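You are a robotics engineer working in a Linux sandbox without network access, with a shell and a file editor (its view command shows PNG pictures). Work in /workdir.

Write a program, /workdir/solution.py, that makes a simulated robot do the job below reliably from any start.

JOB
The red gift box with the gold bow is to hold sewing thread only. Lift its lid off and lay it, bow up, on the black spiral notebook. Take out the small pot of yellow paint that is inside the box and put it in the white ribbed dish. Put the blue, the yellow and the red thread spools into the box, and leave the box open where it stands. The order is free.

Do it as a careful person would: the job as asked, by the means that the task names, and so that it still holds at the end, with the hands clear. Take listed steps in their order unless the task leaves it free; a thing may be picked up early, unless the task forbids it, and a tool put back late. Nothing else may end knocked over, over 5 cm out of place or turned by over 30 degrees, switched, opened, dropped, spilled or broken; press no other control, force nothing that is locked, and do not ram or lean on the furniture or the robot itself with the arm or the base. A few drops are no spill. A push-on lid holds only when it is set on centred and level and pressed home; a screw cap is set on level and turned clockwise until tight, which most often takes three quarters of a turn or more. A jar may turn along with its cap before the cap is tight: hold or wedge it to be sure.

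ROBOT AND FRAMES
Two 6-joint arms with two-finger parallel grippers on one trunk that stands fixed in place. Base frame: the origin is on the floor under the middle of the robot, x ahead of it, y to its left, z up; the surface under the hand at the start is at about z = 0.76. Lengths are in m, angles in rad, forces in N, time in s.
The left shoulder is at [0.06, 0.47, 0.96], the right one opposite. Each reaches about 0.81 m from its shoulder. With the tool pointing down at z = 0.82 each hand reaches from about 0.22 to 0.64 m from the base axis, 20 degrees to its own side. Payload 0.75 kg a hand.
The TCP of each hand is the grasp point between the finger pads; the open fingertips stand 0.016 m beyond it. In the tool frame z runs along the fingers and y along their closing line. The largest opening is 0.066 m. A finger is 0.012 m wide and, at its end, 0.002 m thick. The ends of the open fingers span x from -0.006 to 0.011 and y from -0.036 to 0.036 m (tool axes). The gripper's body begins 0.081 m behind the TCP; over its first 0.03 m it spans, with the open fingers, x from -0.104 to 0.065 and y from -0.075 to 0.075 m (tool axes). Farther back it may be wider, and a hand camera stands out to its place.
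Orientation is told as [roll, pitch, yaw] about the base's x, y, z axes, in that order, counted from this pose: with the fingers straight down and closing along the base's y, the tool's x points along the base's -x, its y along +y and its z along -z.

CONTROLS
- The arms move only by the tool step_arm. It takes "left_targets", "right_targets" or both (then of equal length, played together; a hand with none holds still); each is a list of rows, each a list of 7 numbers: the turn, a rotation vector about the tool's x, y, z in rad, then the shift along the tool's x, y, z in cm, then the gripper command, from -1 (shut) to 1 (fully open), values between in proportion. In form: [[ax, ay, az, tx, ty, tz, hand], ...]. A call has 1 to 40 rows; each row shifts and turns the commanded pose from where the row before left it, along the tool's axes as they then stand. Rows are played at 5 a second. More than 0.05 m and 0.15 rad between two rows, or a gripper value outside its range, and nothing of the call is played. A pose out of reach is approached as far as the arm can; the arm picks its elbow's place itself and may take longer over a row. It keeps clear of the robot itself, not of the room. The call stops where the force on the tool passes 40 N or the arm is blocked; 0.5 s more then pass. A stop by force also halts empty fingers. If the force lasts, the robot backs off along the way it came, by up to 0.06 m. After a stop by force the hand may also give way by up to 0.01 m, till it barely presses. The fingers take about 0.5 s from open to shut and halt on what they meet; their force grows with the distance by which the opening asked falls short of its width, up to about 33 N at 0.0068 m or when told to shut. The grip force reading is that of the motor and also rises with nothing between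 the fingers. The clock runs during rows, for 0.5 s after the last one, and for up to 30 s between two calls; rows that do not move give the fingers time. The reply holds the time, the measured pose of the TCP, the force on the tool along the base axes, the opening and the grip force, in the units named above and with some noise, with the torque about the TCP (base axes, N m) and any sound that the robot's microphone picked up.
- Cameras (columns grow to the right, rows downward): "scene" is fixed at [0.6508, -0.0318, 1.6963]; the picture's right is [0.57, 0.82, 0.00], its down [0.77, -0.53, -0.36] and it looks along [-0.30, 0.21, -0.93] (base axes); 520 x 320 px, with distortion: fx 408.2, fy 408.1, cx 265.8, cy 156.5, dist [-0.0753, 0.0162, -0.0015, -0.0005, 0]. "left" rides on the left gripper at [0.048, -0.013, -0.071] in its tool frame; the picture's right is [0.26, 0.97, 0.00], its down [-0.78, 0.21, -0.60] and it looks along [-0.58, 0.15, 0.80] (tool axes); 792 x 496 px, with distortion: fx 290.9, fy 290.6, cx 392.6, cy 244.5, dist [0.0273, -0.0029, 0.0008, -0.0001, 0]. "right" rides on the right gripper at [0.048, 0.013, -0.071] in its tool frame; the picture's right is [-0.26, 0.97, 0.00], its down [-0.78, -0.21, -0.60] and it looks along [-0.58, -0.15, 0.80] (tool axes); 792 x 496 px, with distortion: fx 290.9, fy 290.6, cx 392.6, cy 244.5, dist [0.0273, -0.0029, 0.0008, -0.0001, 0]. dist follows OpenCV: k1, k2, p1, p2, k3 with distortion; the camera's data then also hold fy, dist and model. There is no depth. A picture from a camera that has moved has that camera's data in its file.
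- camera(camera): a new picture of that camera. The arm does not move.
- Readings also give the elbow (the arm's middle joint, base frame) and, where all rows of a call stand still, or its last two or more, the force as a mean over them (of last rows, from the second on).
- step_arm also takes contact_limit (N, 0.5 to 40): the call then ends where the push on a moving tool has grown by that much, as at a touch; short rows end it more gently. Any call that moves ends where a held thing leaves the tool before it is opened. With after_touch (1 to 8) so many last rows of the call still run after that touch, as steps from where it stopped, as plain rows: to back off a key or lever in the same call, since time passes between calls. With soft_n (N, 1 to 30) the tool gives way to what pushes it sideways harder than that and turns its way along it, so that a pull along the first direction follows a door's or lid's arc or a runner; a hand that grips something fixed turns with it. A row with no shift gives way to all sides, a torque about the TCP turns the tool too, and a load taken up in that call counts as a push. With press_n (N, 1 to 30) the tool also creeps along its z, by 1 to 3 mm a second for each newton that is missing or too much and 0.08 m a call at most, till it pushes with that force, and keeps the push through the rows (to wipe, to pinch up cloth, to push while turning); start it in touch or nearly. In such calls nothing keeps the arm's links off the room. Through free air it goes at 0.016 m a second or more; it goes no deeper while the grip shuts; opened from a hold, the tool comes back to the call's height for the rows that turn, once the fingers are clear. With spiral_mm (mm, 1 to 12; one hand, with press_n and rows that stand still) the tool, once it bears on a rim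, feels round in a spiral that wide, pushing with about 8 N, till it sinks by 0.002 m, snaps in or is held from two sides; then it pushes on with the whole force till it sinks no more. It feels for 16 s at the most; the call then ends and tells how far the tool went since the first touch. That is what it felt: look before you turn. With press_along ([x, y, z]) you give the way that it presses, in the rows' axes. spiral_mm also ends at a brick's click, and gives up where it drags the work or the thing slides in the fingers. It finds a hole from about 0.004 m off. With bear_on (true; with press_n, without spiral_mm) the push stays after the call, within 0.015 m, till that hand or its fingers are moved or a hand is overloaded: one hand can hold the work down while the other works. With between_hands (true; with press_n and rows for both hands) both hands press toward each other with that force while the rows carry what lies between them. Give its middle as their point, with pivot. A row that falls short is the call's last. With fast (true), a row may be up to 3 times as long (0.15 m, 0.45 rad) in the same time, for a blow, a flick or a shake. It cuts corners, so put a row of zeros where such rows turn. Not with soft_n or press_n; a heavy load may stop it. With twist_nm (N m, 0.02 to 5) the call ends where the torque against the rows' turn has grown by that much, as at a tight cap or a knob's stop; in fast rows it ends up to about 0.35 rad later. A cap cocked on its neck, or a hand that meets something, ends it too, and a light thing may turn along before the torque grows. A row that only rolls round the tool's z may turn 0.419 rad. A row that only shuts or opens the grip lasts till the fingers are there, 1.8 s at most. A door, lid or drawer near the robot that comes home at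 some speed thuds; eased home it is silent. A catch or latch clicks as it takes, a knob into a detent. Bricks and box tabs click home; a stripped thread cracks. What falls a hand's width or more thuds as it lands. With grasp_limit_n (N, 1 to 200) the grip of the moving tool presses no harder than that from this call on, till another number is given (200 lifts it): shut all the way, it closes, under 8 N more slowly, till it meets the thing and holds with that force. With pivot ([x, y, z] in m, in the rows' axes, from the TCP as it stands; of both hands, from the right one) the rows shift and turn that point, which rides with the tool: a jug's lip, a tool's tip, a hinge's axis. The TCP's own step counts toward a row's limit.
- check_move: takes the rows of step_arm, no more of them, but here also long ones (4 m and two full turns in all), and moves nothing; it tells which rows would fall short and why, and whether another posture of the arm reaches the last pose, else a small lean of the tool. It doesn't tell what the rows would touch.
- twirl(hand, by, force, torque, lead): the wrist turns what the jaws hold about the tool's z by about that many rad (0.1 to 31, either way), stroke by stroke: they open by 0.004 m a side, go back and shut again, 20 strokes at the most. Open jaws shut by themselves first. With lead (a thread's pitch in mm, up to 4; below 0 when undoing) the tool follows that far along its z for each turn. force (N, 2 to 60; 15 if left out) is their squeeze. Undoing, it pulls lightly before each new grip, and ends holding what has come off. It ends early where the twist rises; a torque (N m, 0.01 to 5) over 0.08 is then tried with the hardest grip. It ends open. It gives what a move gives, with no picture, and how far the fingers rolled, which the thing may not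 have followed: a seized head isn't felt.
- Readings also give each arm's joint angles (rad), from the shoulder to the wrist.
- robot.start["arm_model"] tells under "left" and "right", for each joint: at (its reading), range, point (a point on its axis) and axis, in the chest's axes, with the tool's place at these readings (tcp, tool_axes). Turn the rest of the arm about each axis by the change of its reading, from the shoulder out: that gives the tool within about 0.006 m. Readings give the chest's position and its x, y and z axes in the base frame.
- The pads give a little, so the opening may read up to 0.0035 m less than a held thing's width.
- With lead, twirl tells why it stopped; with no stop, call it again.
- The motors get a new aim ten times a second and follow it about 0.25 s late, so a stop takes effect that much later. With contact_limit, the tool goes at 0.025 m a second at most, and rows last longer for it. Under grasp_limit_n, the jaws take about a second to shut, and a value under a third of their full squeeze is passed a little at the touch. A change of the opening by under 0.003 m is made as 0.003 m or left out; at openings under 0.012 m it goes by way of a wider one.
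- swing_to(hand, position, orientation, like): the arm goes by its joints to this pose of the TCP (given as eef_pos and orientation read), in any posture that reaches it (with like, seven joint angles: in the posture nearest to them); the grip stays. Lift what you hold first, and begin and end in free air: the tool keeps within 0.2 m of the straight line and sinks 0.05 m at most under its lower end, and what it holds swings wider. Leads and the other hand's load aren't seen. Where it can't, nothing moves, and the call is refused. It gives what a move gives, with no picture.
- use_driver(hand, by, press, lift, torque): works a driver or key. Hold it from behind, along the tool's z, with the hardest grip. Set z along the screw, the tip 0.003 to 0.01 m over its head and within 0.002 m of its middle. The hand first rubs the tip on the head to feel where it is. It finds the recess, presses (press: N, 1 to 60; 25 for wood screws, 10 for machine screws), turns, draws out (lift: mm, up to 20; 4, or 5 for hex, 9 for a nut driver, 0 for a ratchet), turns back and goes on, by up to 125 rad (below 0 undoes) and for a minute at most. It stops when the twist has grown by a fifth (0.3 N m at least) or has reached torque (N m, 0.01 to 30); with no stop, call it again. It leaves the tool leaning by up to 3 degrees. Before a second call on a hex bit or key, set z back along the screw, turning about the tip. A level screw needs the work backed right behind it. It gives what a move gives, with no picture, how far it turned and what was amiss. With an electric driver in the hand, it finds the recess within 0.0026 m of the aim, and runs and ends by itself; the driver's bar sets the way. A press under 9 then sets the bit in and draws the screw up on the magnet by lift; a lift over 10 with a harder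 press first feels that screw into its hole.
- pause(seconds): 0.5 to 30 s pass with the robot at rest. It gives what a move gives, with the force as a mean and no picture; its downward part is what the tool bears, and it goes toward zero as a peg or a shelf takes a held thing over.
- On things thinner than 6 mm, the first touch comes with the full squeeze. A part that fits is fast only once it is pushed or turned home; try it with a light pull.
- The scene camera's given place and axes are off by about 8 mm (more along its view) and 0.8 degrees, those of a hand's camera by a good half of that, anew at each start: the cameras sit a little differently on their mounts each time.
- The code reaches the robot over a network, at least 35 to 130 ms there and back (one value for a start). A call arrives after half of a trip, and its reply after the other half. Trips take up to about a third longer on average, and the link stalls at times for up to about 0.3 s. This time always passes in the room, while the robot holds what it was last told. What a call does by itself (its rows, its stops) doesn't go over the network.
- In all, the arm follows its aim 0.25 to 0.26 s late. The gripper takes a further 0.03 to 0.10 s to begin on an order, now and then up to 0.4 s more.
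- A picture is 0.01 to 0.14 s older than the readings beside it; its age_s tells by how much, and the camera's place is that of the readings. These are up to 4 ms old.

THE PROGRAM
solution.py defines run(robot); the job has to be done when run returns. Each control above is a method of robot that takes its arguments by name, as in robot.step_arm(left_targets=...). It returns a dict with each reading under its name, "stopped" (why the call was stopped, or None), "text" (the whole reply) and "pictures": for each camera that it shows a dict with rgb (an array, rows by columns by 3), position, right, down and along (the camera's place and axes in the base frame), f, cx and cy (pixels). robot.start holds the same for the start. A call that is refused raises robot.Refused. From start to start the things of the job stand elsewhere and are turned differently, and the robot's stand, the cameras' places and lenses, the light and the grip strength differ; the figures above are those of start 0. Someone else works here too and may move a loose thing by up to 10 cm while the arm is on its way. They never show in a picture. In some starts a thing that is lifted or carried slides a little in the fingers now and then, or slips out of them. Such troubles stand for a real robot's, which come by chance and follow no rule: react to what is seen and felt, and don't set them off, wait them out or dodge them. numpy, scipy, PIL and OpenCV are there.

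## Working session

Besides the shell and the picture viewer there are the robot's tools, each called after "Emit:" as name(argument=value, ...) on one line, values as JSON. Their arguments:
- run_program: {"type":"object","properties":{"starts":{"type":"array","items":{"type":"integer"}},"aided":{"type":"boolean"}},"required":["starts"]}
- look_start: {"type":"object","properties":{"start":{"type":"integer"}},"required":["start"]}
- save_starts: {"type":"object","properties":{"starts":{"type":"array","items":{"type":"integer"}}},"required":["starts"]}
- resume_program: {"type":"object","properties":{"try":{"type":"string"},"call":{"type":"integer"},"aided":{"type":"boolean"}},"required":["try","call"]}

Start 0 reads:
time: 0.0
left_eef_pos: [0.3629, 0.2074, 1.0429]
left_orientation: [0.007, 0.01, -0.002]
left_ft_force: [0.4, 0.6, 1.5]
left_ft_torque: [-0.01, 0.07, -0.01]
left_width: 0.066
left_grasp_force: 0.1
left_joint angles: [0.714, 0.148, 0.0, 1.44, 0.002, 1.567, 0.712]
left_elbow: [0.1381, 0.4022, 1.2479]
right_eef_pos: [0.2835, -0.0608, 1.0422]
right_orientation: [-0.012, 0.007, 0.002]
right_ft_force: [0.3, 0.6, 0.1]
right_ft_torque: [-0.01, 0.01, 0.01]
right_width: 0.066
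right_grasp_force: 0.1
right_joint angles: [1.072, 0.394, 0.0, 1.084, 0.002, 1.677, 1.068]
right_elbow: [0.1422, -0.3211, 1.2141]
chest position: [-0.0, -0.0001, 0.9597]
chest axes: [[1.0, 0.0, 0.0], [0.0, 1.0, 0.0], [0.0, 0.0, 1.0]]
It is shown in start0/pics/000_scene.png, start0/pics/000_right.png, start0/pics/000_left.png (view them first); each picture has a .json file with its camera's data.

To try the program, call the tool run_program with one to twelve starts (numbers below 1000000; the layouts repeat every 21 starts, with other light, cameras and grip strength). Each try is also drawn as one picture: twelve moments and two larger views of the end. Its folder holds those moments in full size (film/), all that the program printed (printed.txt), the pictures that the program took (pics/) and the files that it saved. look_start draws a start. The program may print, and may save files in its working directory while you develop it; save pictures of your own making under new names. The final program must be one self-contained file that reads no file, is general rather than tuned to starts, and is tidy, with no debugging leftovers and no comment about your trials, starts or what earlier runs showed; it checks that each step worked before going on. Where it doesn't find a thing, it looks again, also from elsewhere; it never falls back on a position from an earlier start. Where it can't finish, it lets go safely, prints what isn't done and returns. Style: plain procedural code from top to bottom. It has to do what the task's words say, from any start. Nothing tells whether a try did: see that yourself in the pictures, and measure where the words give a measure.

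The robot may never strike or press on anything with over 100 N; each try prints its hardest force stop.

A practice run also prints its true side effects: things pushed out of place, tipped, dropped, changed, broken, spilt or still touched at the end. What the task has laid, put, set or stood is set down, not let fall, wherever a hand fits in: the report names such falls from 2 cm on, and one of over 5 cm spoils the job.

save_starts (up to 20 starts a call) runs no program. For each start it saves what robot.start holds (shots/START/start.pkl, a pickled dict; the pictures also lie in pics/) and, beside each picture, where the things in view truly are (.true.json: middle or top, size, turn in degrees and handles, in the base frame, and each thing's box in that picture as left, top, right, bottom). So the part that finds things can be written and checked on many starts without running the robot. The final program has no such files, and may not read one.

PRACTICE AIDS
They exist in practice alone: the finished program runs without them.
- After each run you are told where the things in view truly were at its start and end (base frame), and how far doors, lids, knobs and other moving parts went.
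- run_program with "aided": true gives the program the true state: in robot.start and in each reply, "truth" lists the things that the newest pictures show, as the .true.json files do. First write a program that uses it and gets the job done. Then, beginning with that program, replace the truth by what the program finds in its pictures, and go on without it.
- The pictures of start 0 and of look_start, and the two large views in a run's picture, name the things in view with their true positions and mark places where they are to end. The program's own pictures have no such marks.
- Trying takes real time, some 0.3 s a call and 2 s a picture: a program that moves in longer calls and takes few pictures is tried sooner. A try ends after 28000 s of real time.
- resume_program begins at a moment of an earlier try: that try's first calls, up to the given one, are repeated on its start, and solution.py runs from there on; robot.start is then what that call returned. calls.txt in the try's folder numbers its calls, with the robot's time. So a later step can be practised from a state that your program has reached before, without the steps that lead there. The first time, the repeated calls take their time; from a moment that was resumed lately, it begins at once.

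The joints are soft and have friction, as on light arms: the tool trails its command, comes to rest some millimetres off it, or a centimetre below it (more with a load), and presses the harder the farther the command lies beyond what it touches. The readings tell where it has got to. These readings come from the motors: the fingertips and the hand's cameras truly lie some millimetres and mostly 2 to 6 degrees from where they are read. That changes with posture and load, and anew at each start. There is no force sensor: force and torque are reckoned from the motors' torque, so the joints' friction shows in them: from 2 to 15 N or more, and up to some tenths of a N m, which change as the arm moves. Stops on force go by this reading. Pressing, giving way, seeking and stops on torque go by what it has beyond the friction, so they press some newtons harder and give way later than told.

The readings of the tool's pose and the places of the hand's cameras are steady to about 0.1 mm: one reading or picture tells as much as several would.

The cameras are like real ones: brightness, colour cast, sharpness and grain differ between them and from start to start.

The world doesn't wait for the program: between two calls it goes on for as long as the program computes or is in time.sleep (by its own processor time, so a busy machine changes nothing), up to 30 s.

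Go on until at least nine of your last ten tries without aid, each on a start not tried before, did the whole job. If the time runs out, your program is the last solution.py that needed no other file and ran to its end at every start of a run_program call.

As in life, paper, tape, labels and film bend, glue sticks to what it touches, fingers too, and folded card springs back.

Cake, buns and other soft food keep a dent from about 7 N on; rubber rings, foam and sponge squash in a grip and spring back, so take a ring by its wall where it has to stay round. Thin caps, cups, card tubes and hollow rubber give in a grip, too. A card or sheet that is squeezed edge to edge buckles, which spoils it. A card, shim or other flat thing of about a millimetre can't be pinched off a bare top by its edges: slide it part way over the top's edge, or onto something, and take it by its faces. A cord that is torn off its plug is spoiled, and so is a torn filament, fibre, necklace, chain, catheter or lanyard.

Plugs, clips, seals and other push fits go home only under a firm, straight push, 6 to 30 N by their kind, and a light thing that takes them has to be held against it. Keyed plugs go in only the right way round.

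```bash
cd /workdir; ls -laR . | head -50; cat start0/pics/*.json; nproc; python3 -c "import cv2, scipy, numpy, sys; print(cv2.__version__, scipy.__version__, numpy.__version__, sys.version)"
```

```text
.:
total 16
drwxr-xr-x  4 agent agent 4096 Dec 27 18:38 .
drwxr-xr-x 22 root  root  4096 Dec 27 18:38 ..
drwxr-xr-x  2 agent agent 4096 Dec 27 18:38 pics
drwxr-xr-x  3 agent agent 4096 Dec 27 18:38 start0

./pics:
total 8
drwxr-xr-x 2 agent agent 4096 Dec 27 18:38 .
drwxr-xr-x 4 agent agent 4096 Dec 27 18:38 ..

./start0:
total 12
drwxr-xr-x 3 agent agent 4096 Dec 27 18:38 .
drwxr-xr-x 4 agent agent 4096 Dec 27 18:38 ..
drwxr-xr-x 2 agent agent 4096 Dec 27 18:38 pics

./start0/pics:
total 1236
drwxr-xr-x 2 agent agent   4096 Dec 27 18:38 .
drwxr-xr-x 3 agent agent   4096 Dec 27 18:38 ..
-rw-r--r-- 1 agent agent    277 Jan  1  1970 000_left.json
-rw-r--r-- 1 agent agent 462089 Jan  1  1970 000_left.png
-rw-r--r-- 1 agent agent    278 Jan  1  1970 000_right.json
-rw-r--r-- 1 agent agent 536296 Jan  1  1970 000_right.png
-rw-r--r-- 1 agent agent    277 Jan  1  1970 000_scene.json
-rw-r--r-- 1 agent agent 242769 Jan  1  1970 000_scene.png
{"position": [0.3157, 0.1935, 1.1135], "right": [-0.2536, 0.9672, 0.0112], "down": [0.7818, 0.1981, 0.5912], "along": [0.5697, 0.1588, -0.8064], "f": 290.9, "cx": 392.6, "cy": 244.5, "fy": 290.6, "dist": [0.0273, -0.0029, 0.0008, -0.0001, 0], "model": "radial", "age_s": 0.045}{"position": [0.2355, -0.0483, 1.114], "right": [0.2558, 0.9666, -0.011], "down": [0.7795, -0.1996, 0.5937], "along": [0.5718, -0.1604, -0.8046], "f": 290.9, "cx": 392.6, "cy": 244.5, "fy": 290.6, "dist": [0.0273, -0.0029, 0.0008, -0.0001, 0], "model": "radial", "age_s": 0.029}{"position": [0.6508, -0.0318, 1.6963], "right": [0.5714, 0.8207, 0.0], "down": [0.7656, -0.533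, -0.3603], "along": [-0.2957, 0.2059, -0.9328], "f": 408.2, "cx": 265.8, "cy": 156.5, "fy": 408.1, "dist": [-0.0753, 0.0162, -0.0015, -0.0005, 0], "model": "radial", "age_s": 0.017}2
4.12.0 1.16.1 2.3.5 3.13.15 (main, Aug  5 2026, 12:25:43) [GCC 15.3.0]
```

View /workdir/start0/pics/000_scene.png

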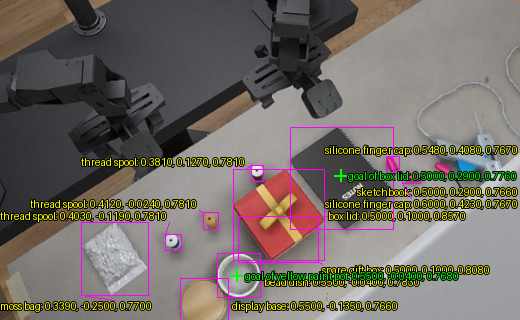

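View /workdir/start0/pics/000_right.png

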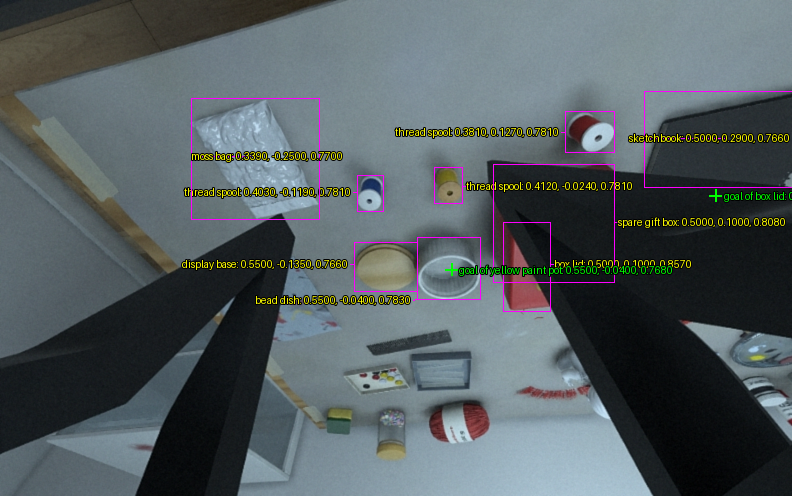

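View /workdir/start0/pics/000_left.png

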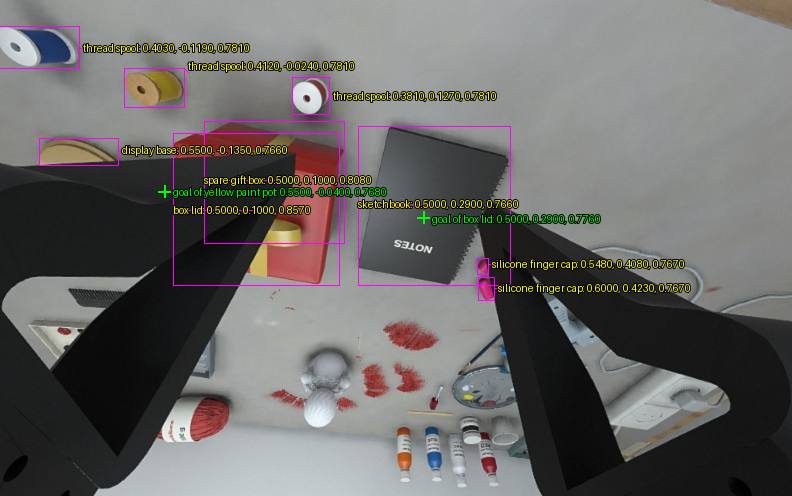

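Emit:
save_starts(starts=[0,1,2,3,4,5,6,7,8,9,10,11,12,13,14,15,16,17,18,19])

```text
shots/0: start.pkl, pics/000_scene.true.json, pics/000_right.true.json, pics/000_left.true.json
shots/1: start.pkl, pics/000_scene.true.json, pics/000_right.true.json, pics/000_left.true.json
shots/2: start.pkl, pics/000_scene.true.json, pics/000_right.true.json, pics/000_left.true.json
shots/3: start.pkl, pics/000_scene.true.json, pics/000_right.true.json, pics/000_left.true.json
shots/4: start.pkl, pics/000_scene.true.json, pics/000_right.true.json, pics/000_left.true.json
shots/5: start.pkl, pics/000_scene.true.json, pics/000_right.true.json, pics/000_left.true.json
shots/6: start.pkl, pics/000_scene.true.json, pics/000_right.true.json, pics/000_left.true.json
shots/7: start.pkl, pics/000_scene.true.json, pics/000_right.true.json, pics/000_left.true.json
shots/8: start.pkl, pics/000_scene.true.json, pics/000_right.true.json, pics/000_left.true.json
shots/9: start.pkl, pics/000_scene.true.json, pics/000_right.true.json, pics/000_left.true.json
shots/10: start.pkl, pics/000_scene.true.json, pics/000_right.true.json, pics/000_left.true.json
shots/11: start.pkl, pics/000_scene.true.json, pics/000_right.true.json, pics/000_left.true.json
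shots/12: start.pkl, pics/000_scene.true.json, pics/000_right.true.json, pics/000_left.true.json
shots/13: start.pkl, pics/000_scene.true.json, pics/000_right.true.json, pics/000_left.true.json
shots/14: start.pkl, pics/000_scene.true.json, pics/000_right.true.json, pics/000_left.true.json
shots/15: start.pkl, pics/000_scene.true.json, pics/000_right.true.json, pics/000_left.true.json
shots/16: start.pkl, pics/000_scene.true.json, pics/000_right.true.json, pics/000_left.true.json
shots/17: start.pkl, pics/000_scene.true.json, pics/000_right.true.json, pics/000_left.true.json
shots/18: start.pkl, pics/000_scene.true.json, pics/000_right.true.json, pics/000_left.true.json
shots/19: start.pkl, pics/000_scene.true.json, pics/000_right.true.json, pics/000_left.true.json
```

Emit:
save_starts(starts=[20,21,22,23,24,25,26,27,28,29,30,31,32,33,34,35,36,37,38,39])

```text
shots/20: start.pkl, pics/000_scene.true.json, pics/000_right.true.json, pics/000_left.true.json
shots/21: start.pkl, pics/000_scene.true.json, pics/000_right.true.json, pics/000_left.true.json
shots/22: start.pkl, pics/000_scene.true.json, pics/000_right.true.json, pics/000_left.true.json
shots/23: start.pkl, pics/000_scene.true.json, pics/000_right.true.json, pics/000_left.true.json
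shots/24: start.pkl, pics/000_scene.true.json, pics/000_right.true.json, pics/000_left.true.json
shots/25: start.pkl, pics/000_scene.true.json, pics/000_right.true.json, pics/000_left.true.json
shots/26: start.pkl, pics/000_scene.true.json, pics/000_right.true.json, pics/000_left.true.json
shots/27: start.pkl, pics/000_scene.true.json, pics/000_right.true.json, pics/000_left.true.json
shots/28: start.pkl, pics/000_scene.true.json, pics/000_right.true.json, pics/000_left.true.json
shots/29: start.pkl, pics/000_scene.true.json, pics/000_right.true.json, pics/000_left.true.json
shots/30: start.pkl, pics/000_scene.true.json, pics/000_right.true.json, pics/000_left.true.json
shots/31: start.pkl, pics/000_scene.true.json, pics/000_right.true.json, pics/000_left.true.json
shots/32: start.pkl, pics/000_scene.true.json, pics/000_right.true.json, pics/000_left.true.json
shots/33: start.pkl, pics/000_scene.true.json, pics/000_right.true.json, pics/000_left.true.json
shots/34: start.pkl, pics/000_scene.true.json, pics/000_right.true.json, pics/000_left.true.json
shots/35: start.pkl, pics/000_scene.true.json, pics/000_right.true.json, pics/000_left.true.json
shots/36: start.pkl, pics/000_scene.true.json, pics/000_right.true.json, pics/000_left.true.json
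shots/37: start.pkl, pics/000_scene.true.json, pics/000_right.true.json, pics/000_left.true.json
shots/38: start.pkl, pics/000_scene.true.json, pics/000_right.true.json, pics/000_left.true.json
shots/39: start.pkl, pics/000_scene.true.json, pics/000_right.true.json, pics/000_left.true.json
```

```bash
cd /workdir; ls shots/0 shots/0/pics; cat shots/0/pics/000_scene.true.json; echo; python3 -c "
import pickle
d=pickle.load(open('shots/0/start.pkl','rb'))
for k,v in d.items():
    if k=='pictures':
        for c,p in v.items(): print(c,{a:(b if a!='rgb' else b.shape) for a,b in p.items()})
    else: print(k,':',v)
"
```

```text
shots/0:
pics
start.pkl

shots/0/pics:
000_left.json
000_left.png
000_left.true.json
000_right.json
000_right.png
000_right.true.json
000_scene.json
000_scene.png
000_scene.true.json
{"time_s": 0.0, "things": [{"name": "box lid", "centre": [0.5, 0.1, 0.857], "size": [0.139, 0.139, 0.052], "yaw": -90.0, "tilt": 0, "foot_top_z": [0.831, 0.883], "box": [233, 169, 324, 260]}, {"name": "sketchbook", "centre": [0.5, 0.29, 0.766], "size": [0.155, 0.21, 0.013], "yaw": -90.0, "tilt": 0, "foot_top_z": [0.76, 0.773], "box": [290, 127, 393, 229]}, {"name": "bead dish", "top": [0.55, -0.04, 0.768], "size": [0.058, 0.058], "yaw": -90.0}, {"name": "thread spool", "centre": [0.403, -0.119, 0.781], "size": [0.028, 0.028, 0.043], "yaw": 126.0, "tilt": 0, "foot_top_z": [0.76, 0.803], "box": [165, 234, 181, 250]}, {"name": "thread spool", "centre": [0.412, -0.024, 0.781], "size": [0.028, 0.028, 0.043], "yaw": 156.0, "tilt": 0, "foot_top_z": [0.76, 0.803], "box": [203, 212, 218, 229]}, {"name": "thread spool", "centre": [0.381, 0.127, 0.781], "size": [0.028, 0.028, 0.043], "yaw": -35.0, "tilt": 0, "foot_top_z": [0.76, 0.803], "box": [251, 165, 263, 181]}, {"name": "spare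 gift box", "centre": [0.5, 0.1, 0.808], "size": [0.131, 0.131, 0.097], "yaw": -90.0, "tilt": 0, "foot_top_z": [0.76, 0.857], "box": [238, 216, 318, 262]}, {"name": "moss bag", "centre": [0.339, -0.25, 0.77], "corners": [[0.392, -0.296, 0.761], [0.393, -0.207, 0.767], [0.286, -0.21, 0.769], [0.29, -0.295, 0.769]], "top_z": 0.784, "box": [81, 222, 148, 295]}, {"name": "bead dish", "centre": [0.55, -0.04, 0.783], "size": [0.09, 0.088, 0.046], "yaw": -90.0, "tilt": 0, "foot_top_z": [0.76, 0.806], "box": [217, 253, 260, 297]}, {"name": "silicone finger cap", "centre": [0.548, 0.408, 0.767], "size": [0.037, 0.021, 0.018], "yaw": 161.0, "tilt": 10, "foot_top_z": [0.755, 0.779], "box": [386, 156, 399, 173]}, {"name": "display base", "centre": [0.55, -0.135, 0.766], "size": [0.102, 0.102, 0.012], "yaw": -90.0, "tilt": 0, "foot_top_z": [0.76, 0.772], "box": [180, 278, 228, 326]}, {"name": "silicone finger cap", "centre": [0.6, 0.423, 0.767], "size": [0.037, 0.021, 0.018], "yaw": -137.0, "tilt": 10, "foot_top_z": [0.755, 0.779], "box": [402, 173, 420, 183]}]}
stopped : None
text : time: 0.0
left_eef_pos: [0.3629, 0.2074, 1.0429]
left_orientation: [0.007, 0.01, -0.002]
left_ft_force: [0.4, 0.6, 1.5]
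left_ft_torque: [-0.01, 0.07, -0.01]
left_width: 0.066
left_grasp_force: 0.1
left_joint angles: [0.714, 0.148, 0.0, 1.44, 0.002, 1.567, 0.712]
left_elbow: [0.1381, 0.4022, 1.2479]
right_eef_pos: [0.2835, -0.0608, 1.0422]
right_orientation: [-0.012, 0.007, 0.002]
right_ft_force: [0.3, 0.6, 0.1]
right_ft_torque: [-0.01, 0.01, 0.01]
right_width: 0.066
right_grasp_force: 0.1
right_joint angles: [1.072, 0.394, 0.0, 1.084, 0.002, 1.677, 1.068]
right_elbow: [0.1422, -0.3211, 1.2141]
chest position: [-0.0, -0.0001, 0.9597]
chest axes: [[1.0, 0.0, 0.0], [0.0, 1.0, 0.0], [0.0, 0.0, 1.0]]
time : 0.0
left_eef_pos : [0.3629, 0.2074, 1.0429]
left_orientation : [0.007, 0.01, -0.002]
left_ft_force : [0.4, 0.6, 1.5]
left_ft_torque : [-0.01, 0.07, -0.01]
left_width : 0.066
left_grasp_force : 0.1
left_joint angles : [0.714, 0.148, 0.0, 1.44, 0.002, 1.567, 0.712]
left_elbow : [0.1381, 0.4022, 1.2479]
right_eef_pos : [0.2835, -0.0608, 1.0422]
right_orientation : [-0.012, 0.007, 0.002]
right_ft_force : [0.3, 0.6, 0.1]
right_ft_torque : [-0.01, 0.01, 0.01]
right_width : 0.066
right_grasp_force : 0.1
right_joint angles : [1.072, 0.394, 0.0, 1.084, 0.002, 1.677, 1.068]
right_elbow : [0.1422, -0.3211, 1.2141]
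chest position : [-0.0, -0.0001, 0.9597]
chest axes : [[1.0, 0.0, 0.0], [0.0, 1.0, 0.0], [0.0, 0.0, 1.0]]
scene {'position': array([ 0.6508, -0.0318,  1.6963]), 'right': array([0.5714, 0.8207, 0.    ]), 'down': array([ 0.7656, -0.533 , -0.3603]), 'along': array([-0.2957,  0.2059, -0.9328]), 'f': 408.2, 'cx': 265.8, 'cy': 156.5, 'fy': 408.1, 'dist': array([-0.0753,  0.0162, -0.0015, -0.0005,  0.    ]), 'model': 'radial', 'age_s': 0.017, 'rgb': (320, 520, 3)}
right {'position': array([ 0.2355, -0.0483,  1.114 ]), 'right': array([ 0.2558,  0.9666, -0.011 ]), 'down': array([ 0.7795, -0.1996,  0.5937]), 'along': array([ 0.5718, -0.1604, -0.8046]), 'f': 290.9, 'cx': 392.6, 'cy': 244.5, 'fy': 290.6, 'dist': array([ 0.0273, -0.0029,  0.0008, -0.0001,  0.    ]), 'model': 'radial', 'age_s': 0.029, 'rgb': (496, 792, 3)}
left {'position': array([0.3157, 0.1935, 1.1135]), 'right': array([-0.2536,  0.9672,  0.0112]), 'down': array([0.7818, 0.1981, 0.5912]), 'along': array([ 0.5697,  0.1588, -0.8064]), 'f': 290.9, 'cx': 392.6, 'cy': 244.5, 'fy': 290.6, 'dist': array([ 0.0273, -0.0029,  0.0008, -0.0001,  0.    ]), 'model': 'radial', 'age_s': 0.045, 'rgb': (496, 792, 3)}
arm_model : {'left': {'at': [0.71349, 0.1487, 0.0, 1.4392, 0.0014, 1.56643, 0.71157], 'range': [[-3.05433, 3.05433], [-1.81514, 1.22173], [0.0, 0.0], [0.03491, 3.10669], [-3.05433, 3.05433], [-1.8326, 2.19911], [-3.05433, 3.05433]], 'point': [[0.06, 0.47, -0.0481], [0.06, 0.47, 0.0], [0.06, 0.47, 0.0], [0.1381, 0.4024, 0.2879], [0.2893, 0.2715, 0.2845], [0.3649, 0.2061, 0.2828], [0.3638, 0.2068, 0.178]], 'axis': [[0.0, 0.0, -1.0], [0.6545, 0.7561, 0.0], [0.0, 0.0, 0.0], [0.6545, 0.7561, 0.0], [-0.756, 0.6544, 0.0171], [0.6545, 0.7561, -0.0015], [0.0106, -0.0072, 0.9999]], 'slides': [False, False, False, False, False, False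, False], 'tcp': [0.3629, 0.2075, 0.083], 'tool_axes': [[-1.0, 0.001, 0.0098], [0.0011, 1.0, 0.0072], [-0.0098, 0.0072, -0.9999]]}, 'right': {'at': [1.07076, 0.39427, 0.0, 1.08333, 0.00087, 1.67779, 1.06884], 'range': [[-3.05433, 3.05433], [-1.81514, 1.22173], [0.0, 0.0], [0.03491, 3.10669], [-3.05433, 3.05433], [-1.8326, 2.19911], [-3.05433, 3.05433]], 'point': [[0.06, -0.47, -0.048], [0.06, -0.47, 0.0], [0.06, -0.47, 0.0], [0.1416, -0.3206, 0.2541], [0.2371, -0.1459, 0.2727], [0.2848, -0.0585, 0.282], [0.284, -0.0597, 0.1773]], 'axis': [[0.0, 0.0, 1.0], [-0.8776, 0.4795, 0.0], [0.0, 0.0, 0.0], [-0.8776, 0.4795, 0.0], [0.4774, 0.8738, 0.0931], [-0.8776, 0.4794, 0.0009], [-0.0074, -0.0117, -0.9999]], 'slides': [False, False, False, False, False, False, False], 'tcp': [0.2834, -0.0608, 0.0823], 'tool_axes': [[-1.0, -0.0012, 0.0066], [-0.0013, 0.9999, -0.0117], [-0.0066, -0.0117, -0.9999]]}}
```

```bash
cd /workdir; mkdir -p view; cat > mont.py <<'E'
import sys, pickle, numpy as np, cv2
def mont(ims, cols):
    h,w=ims[0].shape[:2]
    while len(ims)%cols: ims.append(np.zeros_like(ims[0]))
    return np.vstack([np.hstack(ims[i:i+cols]) for i in range(0,len(ims),cols)])
if __name__=='__main__':
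    for k,rng in enumerate([range(0,12),range(12,24)]):
        ims=[]
        for s in rng:
            d=pickle.load(open(f'shots/{s}/start.pkl','rb'))
            im=np.ascontiguousarray(d['pictures']['scene']['rgb'][:,:,::-1]).copy()
            cv2.putText(im,str(s),(5,20),0,0.7,(0,255,255),2)
            ims.append(im)
        cv2.imwrite(f'view/scene{k}.png',mont(ims,3))
E
python3 mont.py
```

```text
(no output)
```

View /workdir/view/scene0.png

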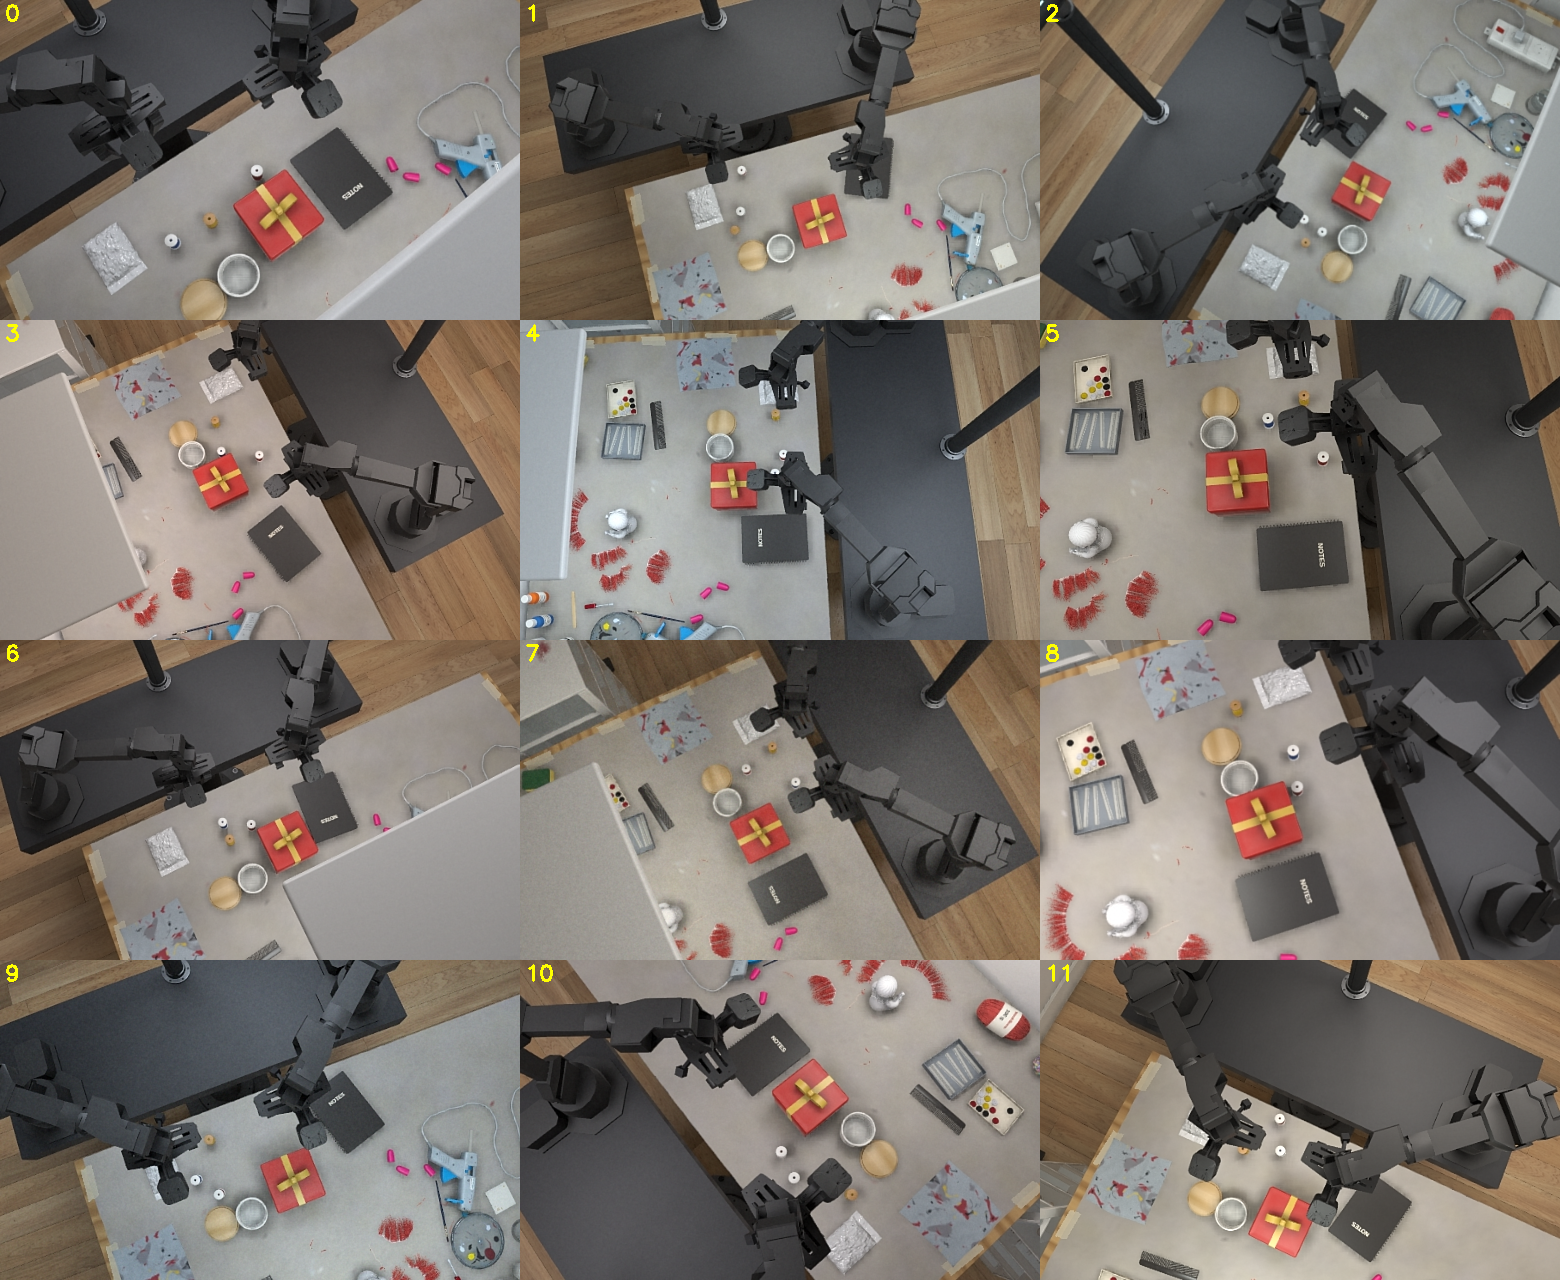

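View /workdir/view/scene1.png

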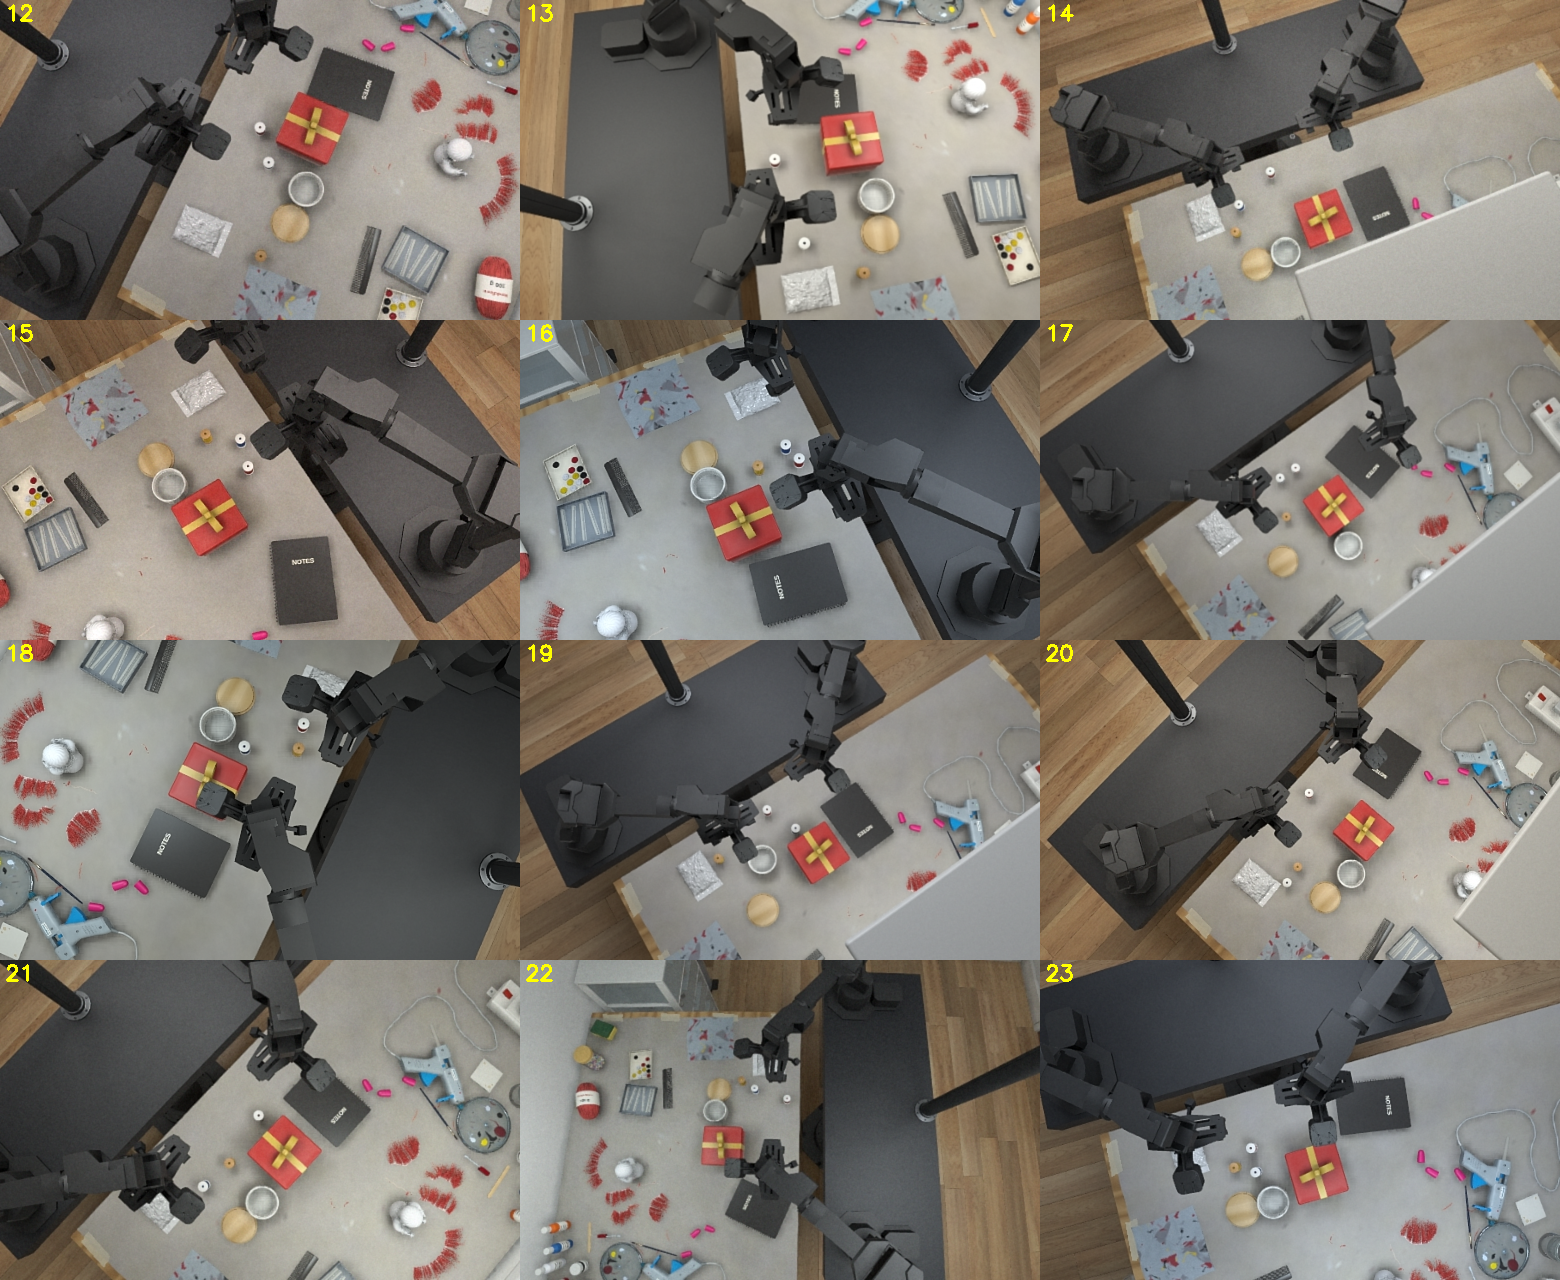

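```bash
cd /workdir; cat > tr.py <<'E'
import json,pickle,sys
def truth(s):
    out=[];seen=set()
    for c in ['scene','left','right']:
        for t in json.load(open(f'shots/{s}/pics/000_{c}.true.json'))['things']:
            key=(t['name'],tuple(t.get('centre',t.get('top',[]))))
            if key not in seen: seen.add(key); out.append(t)
    return out
if __name__=='__main__':
  for s in range(23):
    d=pickle.load(open(f'shots/{s}/start.pkl','rb'))
    print('==',s,d['left_eef_pos'],d['right_eef_pos'],d['pictures']['scene']['position'], d['chest position'])
    o=[]
    for t in truth(s):
        if t['name'] in('box lid','sketchbook','bead dish','thread spool') and 'centre' in t:
            print('   ',t['name'],t['centre'],t['size'],t['yaw'],t['tilt'])
        elif 'centre' in t: o.append((t['name'],t['centre'][:2]))
    print('      ',o)
E
python3 tr.py | cut -c1-330 | head -120
```

```text
== 0 [0.3629, 0.2074, 1.0429] [0.2835, -0.0608, 1.0422] [ 0.6508 -0.0318  1.6963] [-0.0, -0.0001, 0.9597]
    box lid [0.5, 0.1, 0.857] [0.139, 0.139, 0.052] -90.0 0
    sketchbook [0.5, 0.29, 0.766] [0.155, 0.21, 0.013] -90.0 0
    thread spool [0.403, -0.119, 0.781] [0.028, 0.028, 0.043] 126.0 0
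    thread spool [0.412, -0.024, 0.781] [0.028, 0.028, 0.043] 156.0 0
    thread spool [0.381, 0.127, 0.781] [0.028, 0.028, 0.043] -35.0 0
    bead dish [0.55, -0.04, 0.783] [0.09, 0.088, 0.046] -90.0 0
       [('spare gift box', [0.5, 0.1]), ('moss bag', [0.339, -0.25]), ('silicone finger cap', [0.548, 0.408]), ('display base', [0.55, -0.135]), ('silicone finger cap', [0.6, 0.423])]
== 1 [0.4131, 0.2651, 1.0425] [0.2803, -0.0754, 1.0732] [0.5258 0.0326 2.1419] [0.0, -0.0001, 0.9598]
    box lid [0.55, 0.15, 0.857] [0.139, 0.139, 0.052] -90.0 0
    sketchbook [0.421, 0.377, 0.766] [0.155, 0.21, 0.013] -113.0 0
    thread spool [0.45, -0.084, 0.781] [0.028, 0.028, 0.043] 9.0 0
    thread spool [0.504, -0.118, 0.781] [0.028, 0.028, 0.043] 70.0 0
    thread spool [0.321, -0.045, 0.781] [0.028, 0.028, 0.043] -13.0 0
    bead dish [0.6, 0.01, 0.783] [0.09, 0.088, 0.046] -90.0 0
       [('spare gift box', [0.55, 0.15]), ('moss bag', [0.389, -0.2]), ('silicone finger cap', [0.598, 0.457]), ('silicone finger cap', [0.65, 0.473]), ('display base', [0.6, -0.085])]
== 2 [0.3206, 0.1507, 1.0429] [0.2758, -0.0899, 1.063] [ 0.44   -0.1782  2.0945] [-0.0002, -0.0, 0.96]
    box lid [0.5, 0.1, 0.857] [0.139, 0.139, 0.052] -90.0 0
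    sketchbook [0.364, 0.314, 0.766] [0.155, 0.21, 0.013] -10.0 0
    thread spool [0.456, -0.065, 0.781] [0.028, 0.028, 0.043] -104.0 0
    thread spool [0.427, -0.12, 0.781] [0.028, 0.028, 0.043] 80.0 0
    thread spool [0.387, -0.059, 0.781] [0.028, 0.028, 0.043] 44.0 0
    bead dish [0.55, -0.04, 0.783] [0.09, 0.088, 0.046] -90.0 0
       [('spare gift box', [0.5, 0.1]), ('moss bag', [0.339, -0.25]), ('display base', [0.55, -0.135]), ('silicone finger cap', [0.548, 0.407])]
== 3 [0.3436, 0.2391, 1.0717] [0.3307, -0.1261, 1.0427] [0.5499 0.4195 2.1284] [0.0, -0.0001, 0.9601]
    box lid [0.55, 0.1, 0.857] [0.139, 0.139, 0.052] -90.0 0
    sketchbook [0.451, 0.364, 0.766] [0.155, 0.21, 0.013] -167.0 0
    thread spool [0.505, -0.007, 0.781] [0.028, 0.028, 0.043] -119.0 0
    thread spool [0.479, -0.118, 0.781] [0.028, 0.028, 0.043] 120.0 0
    thread spool [0.394, 0.062, 0.781] [0.028, 0.028, 0.043] 89.0 0
    bead dish [0.6, -0.04, 0.783] [0.09, 0.088, 0.046] -90.0 0
       [('moss bag', [0.389, -0.25]), ('spare gift box', [0.55, 0.1]), ('display base', [0.6, -0.135]), ('silicone finger cap', [0.598, 0.408])]
== 4 [0.3161, 0.1603, 1.0437] [0.3369, -0.1092, 1.0424] [0.3507 0.3729 2.0855] [0.0001, -0.0, 0.9601]
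    box lid [0.5, 0.1, 0.857] [0.139, 0.139, 0.052] -90.0 0
    sketchbook [0.381, 0.264, 0.766] [0.155, 0.21, 0.013] -90.0 0
    thread spool [0.372, 0.055, 0.781] [0.028, 0.028, 0.043] -142.0 0
    thread spool [0.363, -0.151, 0.781] [0.028, 0.028, 0.043] 92.0 0
    thread spool [0.342, -0.008, 0.781] [0.028, 0.028, 0.043] 91.0 0
    bead dish [0.55, -0.04, 0.783] [0.09, 0.088, 0.046] -90.0 0
       [('moss bag', [0.339, -0.25]), ('spare gift box', [0.5, 0.1]), ('display base', [0.55, -0.135]), ('silicone finger cap', [0.548, 0.407])]
== 5 [0.2645, 0.1198, 1.1039] [0.3441, -0.0839, 1.0414] [0.3547 0.3313 1.7625] [-0.0, -0.0001, 0.9599]
    box lid [0.5, 0.1, 0.857] [0.139, 0.139, 0.052] -90.0 0
    sketchbook [0.365, 0.274, 0.766] [0.155, 0.21, 0.013] 90.0 0
    thread spool [0.424, -0.069, 0.781] [0.028, 0.028, 0.043] 79.0 0
    thread spool [0.328, -0.124, 0.781] [0.028, 0.028, 0.043] 29.0 0
    thread spool [0.294, 0.044, 0.781] [0.028, 0.028, 0.043] 129.0 0
    bead dish [0.55, -0.04, 0.783] [0.09, 0.088, 0.046] -90.0 0
       [('moss bag', [0.339, -0.25]), ('display base', [0.55, -0.135]), ('spare gift box', [0.5, 0.1])]
== 6 [0.3465, 0.2344, 1.0436] [0.2854, -0.0485, 1.0422] [ 0.7185 -0.0285  2.0493] [0.0, 0.0001, 0.9601]
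    box lid [0.5, 0.15, 0.857] [0.139, 0.139, 0.052] -90.0 0
    sketchbook [0.435, 0.326, 0.766] [0.155, 0.21, 0.013] -96.0 0
    thread spool [0.349, -0.001, 0.781] [0.028, 0.028, 0.043] 18.0 0
    thread spool [0.408, -0.003, 0.781] [0.028, 0.028, 0.043] 84.0 0
    thread spool [0.394, 0.078, 0.781] [0.028, 0.028, 0.043] 20.0 0
    bead dish [0.55, 0.01, 0.783] [0.09, 0.088, 0.046] -90.0 0
       [('spare gift box', [0.5, 0.15]), ('moss bag', [0.339, -0.2]), ('display base', [0.55, -0.085]), ('silicone finger cap', [0.548, 0.458]), ('silicone finger cap', [0.6, 0.473])]
== 7 [0.3058, 0.1796, 1.0914] [0.2842, -0.0562, 1.0419] [0.4853 0.2972 2.0919] [-0.0001, -0.0001, 0.9602]
    box lid [0.5, 0.15, 0.857] [0.139, 0.139, 0.052] -90.0 0
    sketchbook [0.5, 0.34, 0.766] [0.155, 0.21, 0.013] -90.0 0
    thread spool [0.326, 0.048, 0.781] [0.028, 0.028, 0.043] -7.0 0
    thread spool [0.34, -0.093, 0.781] [0.028, 0.028, 0.043] 137.0 0
    thread spool [0.449, -0.064, 0.781] [0.028, 0.028, 0.043] 178.0 0
    bead dish [0.55, 0.01, 0.783] [0.09, 0.088, 0.046] -90.0 0
       [('moss bag', [0.339, -0.2]), ('spare gift box', [0.5, 0.15]), ('display base', [0.55, -0.085])]
== 8 [0.2674, 0.1137, 1.0957] [0.2801, -0.0765, 1.0658] [0.4625 0.2856 1.7346] [0.0, -0.0, 0.9598]
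    box lid [0.5, 0.1, 0.857] [0.139, 0.139, 0.052] -90.0 0
    sketchbook [0.508, 0.271, 0.766] [0.155, 0.21, 0.013] 89.0 0
    thread spool [0.383, -0.052, 0.781] [0.028, 0.028, 0.043] -65.0 0
    thread spool [0.483, -0.214, 0.781] [0.028, 0.028, 0.043] 178.0 0
    thread spool [0.403, 0.039, 0.781] [0.028, 0.028, 0.043] -103.0 0
    bead dish [0.528, -0.025, 0.783] [0.09, 0.088, 0.046] 90.0 0
       [('moss bag', [0.339, -0.25]), ('spare gift box', [0.5, 0.1]), ('display base', [0.55, -0.135])]
== 9 [0.3244, 0.1413, 1.0427] [0.3277, -0.134, 1.043] [0.4353 0.039  1.7848] [-0.0003, -0.0, 0.96]
    box lid [0.5, 0.1, 0.857] [0.139, 0.139, 0.052] -90.0 0
    sketchbook [0.375, 0.326, 0.766] [0.155, 0.21, 0.013] 106.0 0
    thread spool [0.405, -0.158, 0.781] [0.028, 0.028, 0.043] 149.0 0
    thread spool [0.309, -0.082, 0.781] [0.028, 0.028, 0.043] -148.0 0
    thread spool [0.467, -0.109, 0.781] [0.028, 0.028, 0.043] 141.0 0
    bead dish [0.55, -0.04, 0.783] [0.09, 0.088, 0.046] -90.0 0
       [('moss bag', [0.339, -0.25]), ('spare gift box', [0.5, 0.1]), ('display base', [0.55, -0.135]), ('silicone finger cap', [0.548, 0.408])]
== 10 [0.3449, 0.2368, 1.0673] [0.2788, -0.0811, 1.1032] [ 0.2974 -0.0409  1.7471] [0.0, 0.0001, 0.9603]
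    box lid [0.5, 0.1, 0.857] [0.139, 0.139, 0.052] -90.0 0
    sketchbook [0.5, 0.29, 0.766] [0.155, 0.21, 0.013] -90.0 0
    thread spool [0.342, -0.03, 0.781] [0.028, 0.028, 0.043] 169.0 0
    thread spool [0.428, -0.156, 0.781] [0.028, 0.028, 0.043] -81.0 0
    thread spool [0.359, 0.042, 0.781] [0.028, 0.028, 0.043] 172.0 0
    bead dish [0.55, -0.04, 0.783] [0.09, 0.088, 0.046] -90.0 0
       [('spare gift box', [0.5, 0.1]), ('moss bag', [0.339, -0.25]), ('silicone finger cap', [0.548, 0.407]), ('display base', [0.55, -0.135]), ('silicone finger cap', [0.6, 0.423])]
== 11 [0.3202, 0.1512, 1.0433] [0.3451, -0.0786, 1.0421] [0.386  0.1011 1.8285] [0.0001, 0.0002, 0.9601]
    box lid [0.5, 0.1, 0.857] [0.139, 0.139, 0.052] -90.0 0
    sketchbook [0.393, 0.323, 0.766] [0.155, 0.21, 0.013] -102.0 0
    thread spool [0.333, 0.007, 0.781] [0.028, 0.028, 0.043] 55.0 0
    thread spool [0.374, -0.092, 0.781] [0.028, 0.028, 0.043] -115.0 0
    thread spool [0.25, -0.035, 0.781] [0.028, 0.028, 0.043] 32.0 0
    bead dish [0.55, -0.04, 0.783] [0.09, 0.088, 0.046] -90.0 0
       [('spare gift box', [0.5, 0.1]), ('moss bag', [0.339, -0.25]), ('display base', [0.55, -0.135]), ('silicone finger cap', [0.548, 0.408])]
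== 12 [0.3245, 0.1422, 1.0431] [0.28, -0.0753, 1.0811] [ 0.494  -0.1338  1.7716] [0.0002, -0.0001, 0.96]
    box lid [0.5, 0.1, 0.857] [0.139, 0.139, 0.052] -90.0 0
    sketchbook [0.547, 0.283, 0.766] [0.155, 0.21, 0.013] -86.0 0
    thread spool [0.435, -0.017, 0.781] [0.028, 0.028, 0.043] -34.0 0
    thread spool [0.516, -0.24, 0.781] [0.028, 0.028, 0.043] 17.0 0
    thread spool [0.376, 0.057, 0.781] [0.028, 0.028, 0.043] 67.0 0
    bead dish [0.55, -0.04, 0.783] [0.09, 0.088, 0.046] -90.0 0
       [('spare gift box', [0.5, 0.1]), ('moss bag', [0.339, -0.25]), ('display base', [0.55, -0.135]), ('silicone finger cap', [0.548, 0.407])]
== 13 [0.3279, 0.1339, 1.0426] [0.2686, -0.1094, 1.0731] [ 0.294  -0.1948  1.7715] [-0.0, 0.0, 0.96]
    box lid [0.5, 0.1, 0.857] [0.139, 0.139, 0.052] -90.0 0
    sketchbook [0.453, 0.265, 0.766] [0.155, 0.21, 0.013] -95.0 0
    thread spool [0.349, -0.136, 0.781] [0.028, 0.028, 0.043] -161.0 0
    thread spool [0.485, -0.226, 0.781] [0.028, 0.028, 0.043] -137.0 0
    thread spool [0.301, 0.089, 0.781] [0.028, 0.028, 0.043] 179.0 0
    bead dish [0.55, -0.04, 0.783] [0.09, 0.088, 0.046] -90.0 0
       [('spare gift box', [0.5, 0.1]), ('moss bag', [0.339, -0.25]), ('display base', [0.55, -0.135])]
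== 14 [0.3139, 0.1655, 1.0911] [0.33, -0.1283, 1.0431] [ 0.72   -0.0134  2.0587] [-0.0, 0.0, 0.9598]
    box lid [0.5, 0.1, 0.857] [0.139, 0.139, 0.052] -90.0 0
    sketchbook [0.5, 0.29, 0.766] [0.155, 0.21, 0.013] -90.0 0
    thread spool [0.358, -0.129, 0.781] [0.028, 0.028, 0.043] 71.0 0
    thread spool [0.436, -0.166, 0.781] [0.028, 0.028, 0.043] -121.0 0
    thread spool [0.289, 0.0, 0.781] [0.028, 0.028, 0.043] -96.0 0
    bead dish [0.55, -0.04, 0.783] [0.09, 0.088, 0.046] -90.0 0
       [('moss bag', [0.339, -0.25]), ('display base', [0.55, -0.135]), ('spare gift box', [0.5, 0.1])]
```

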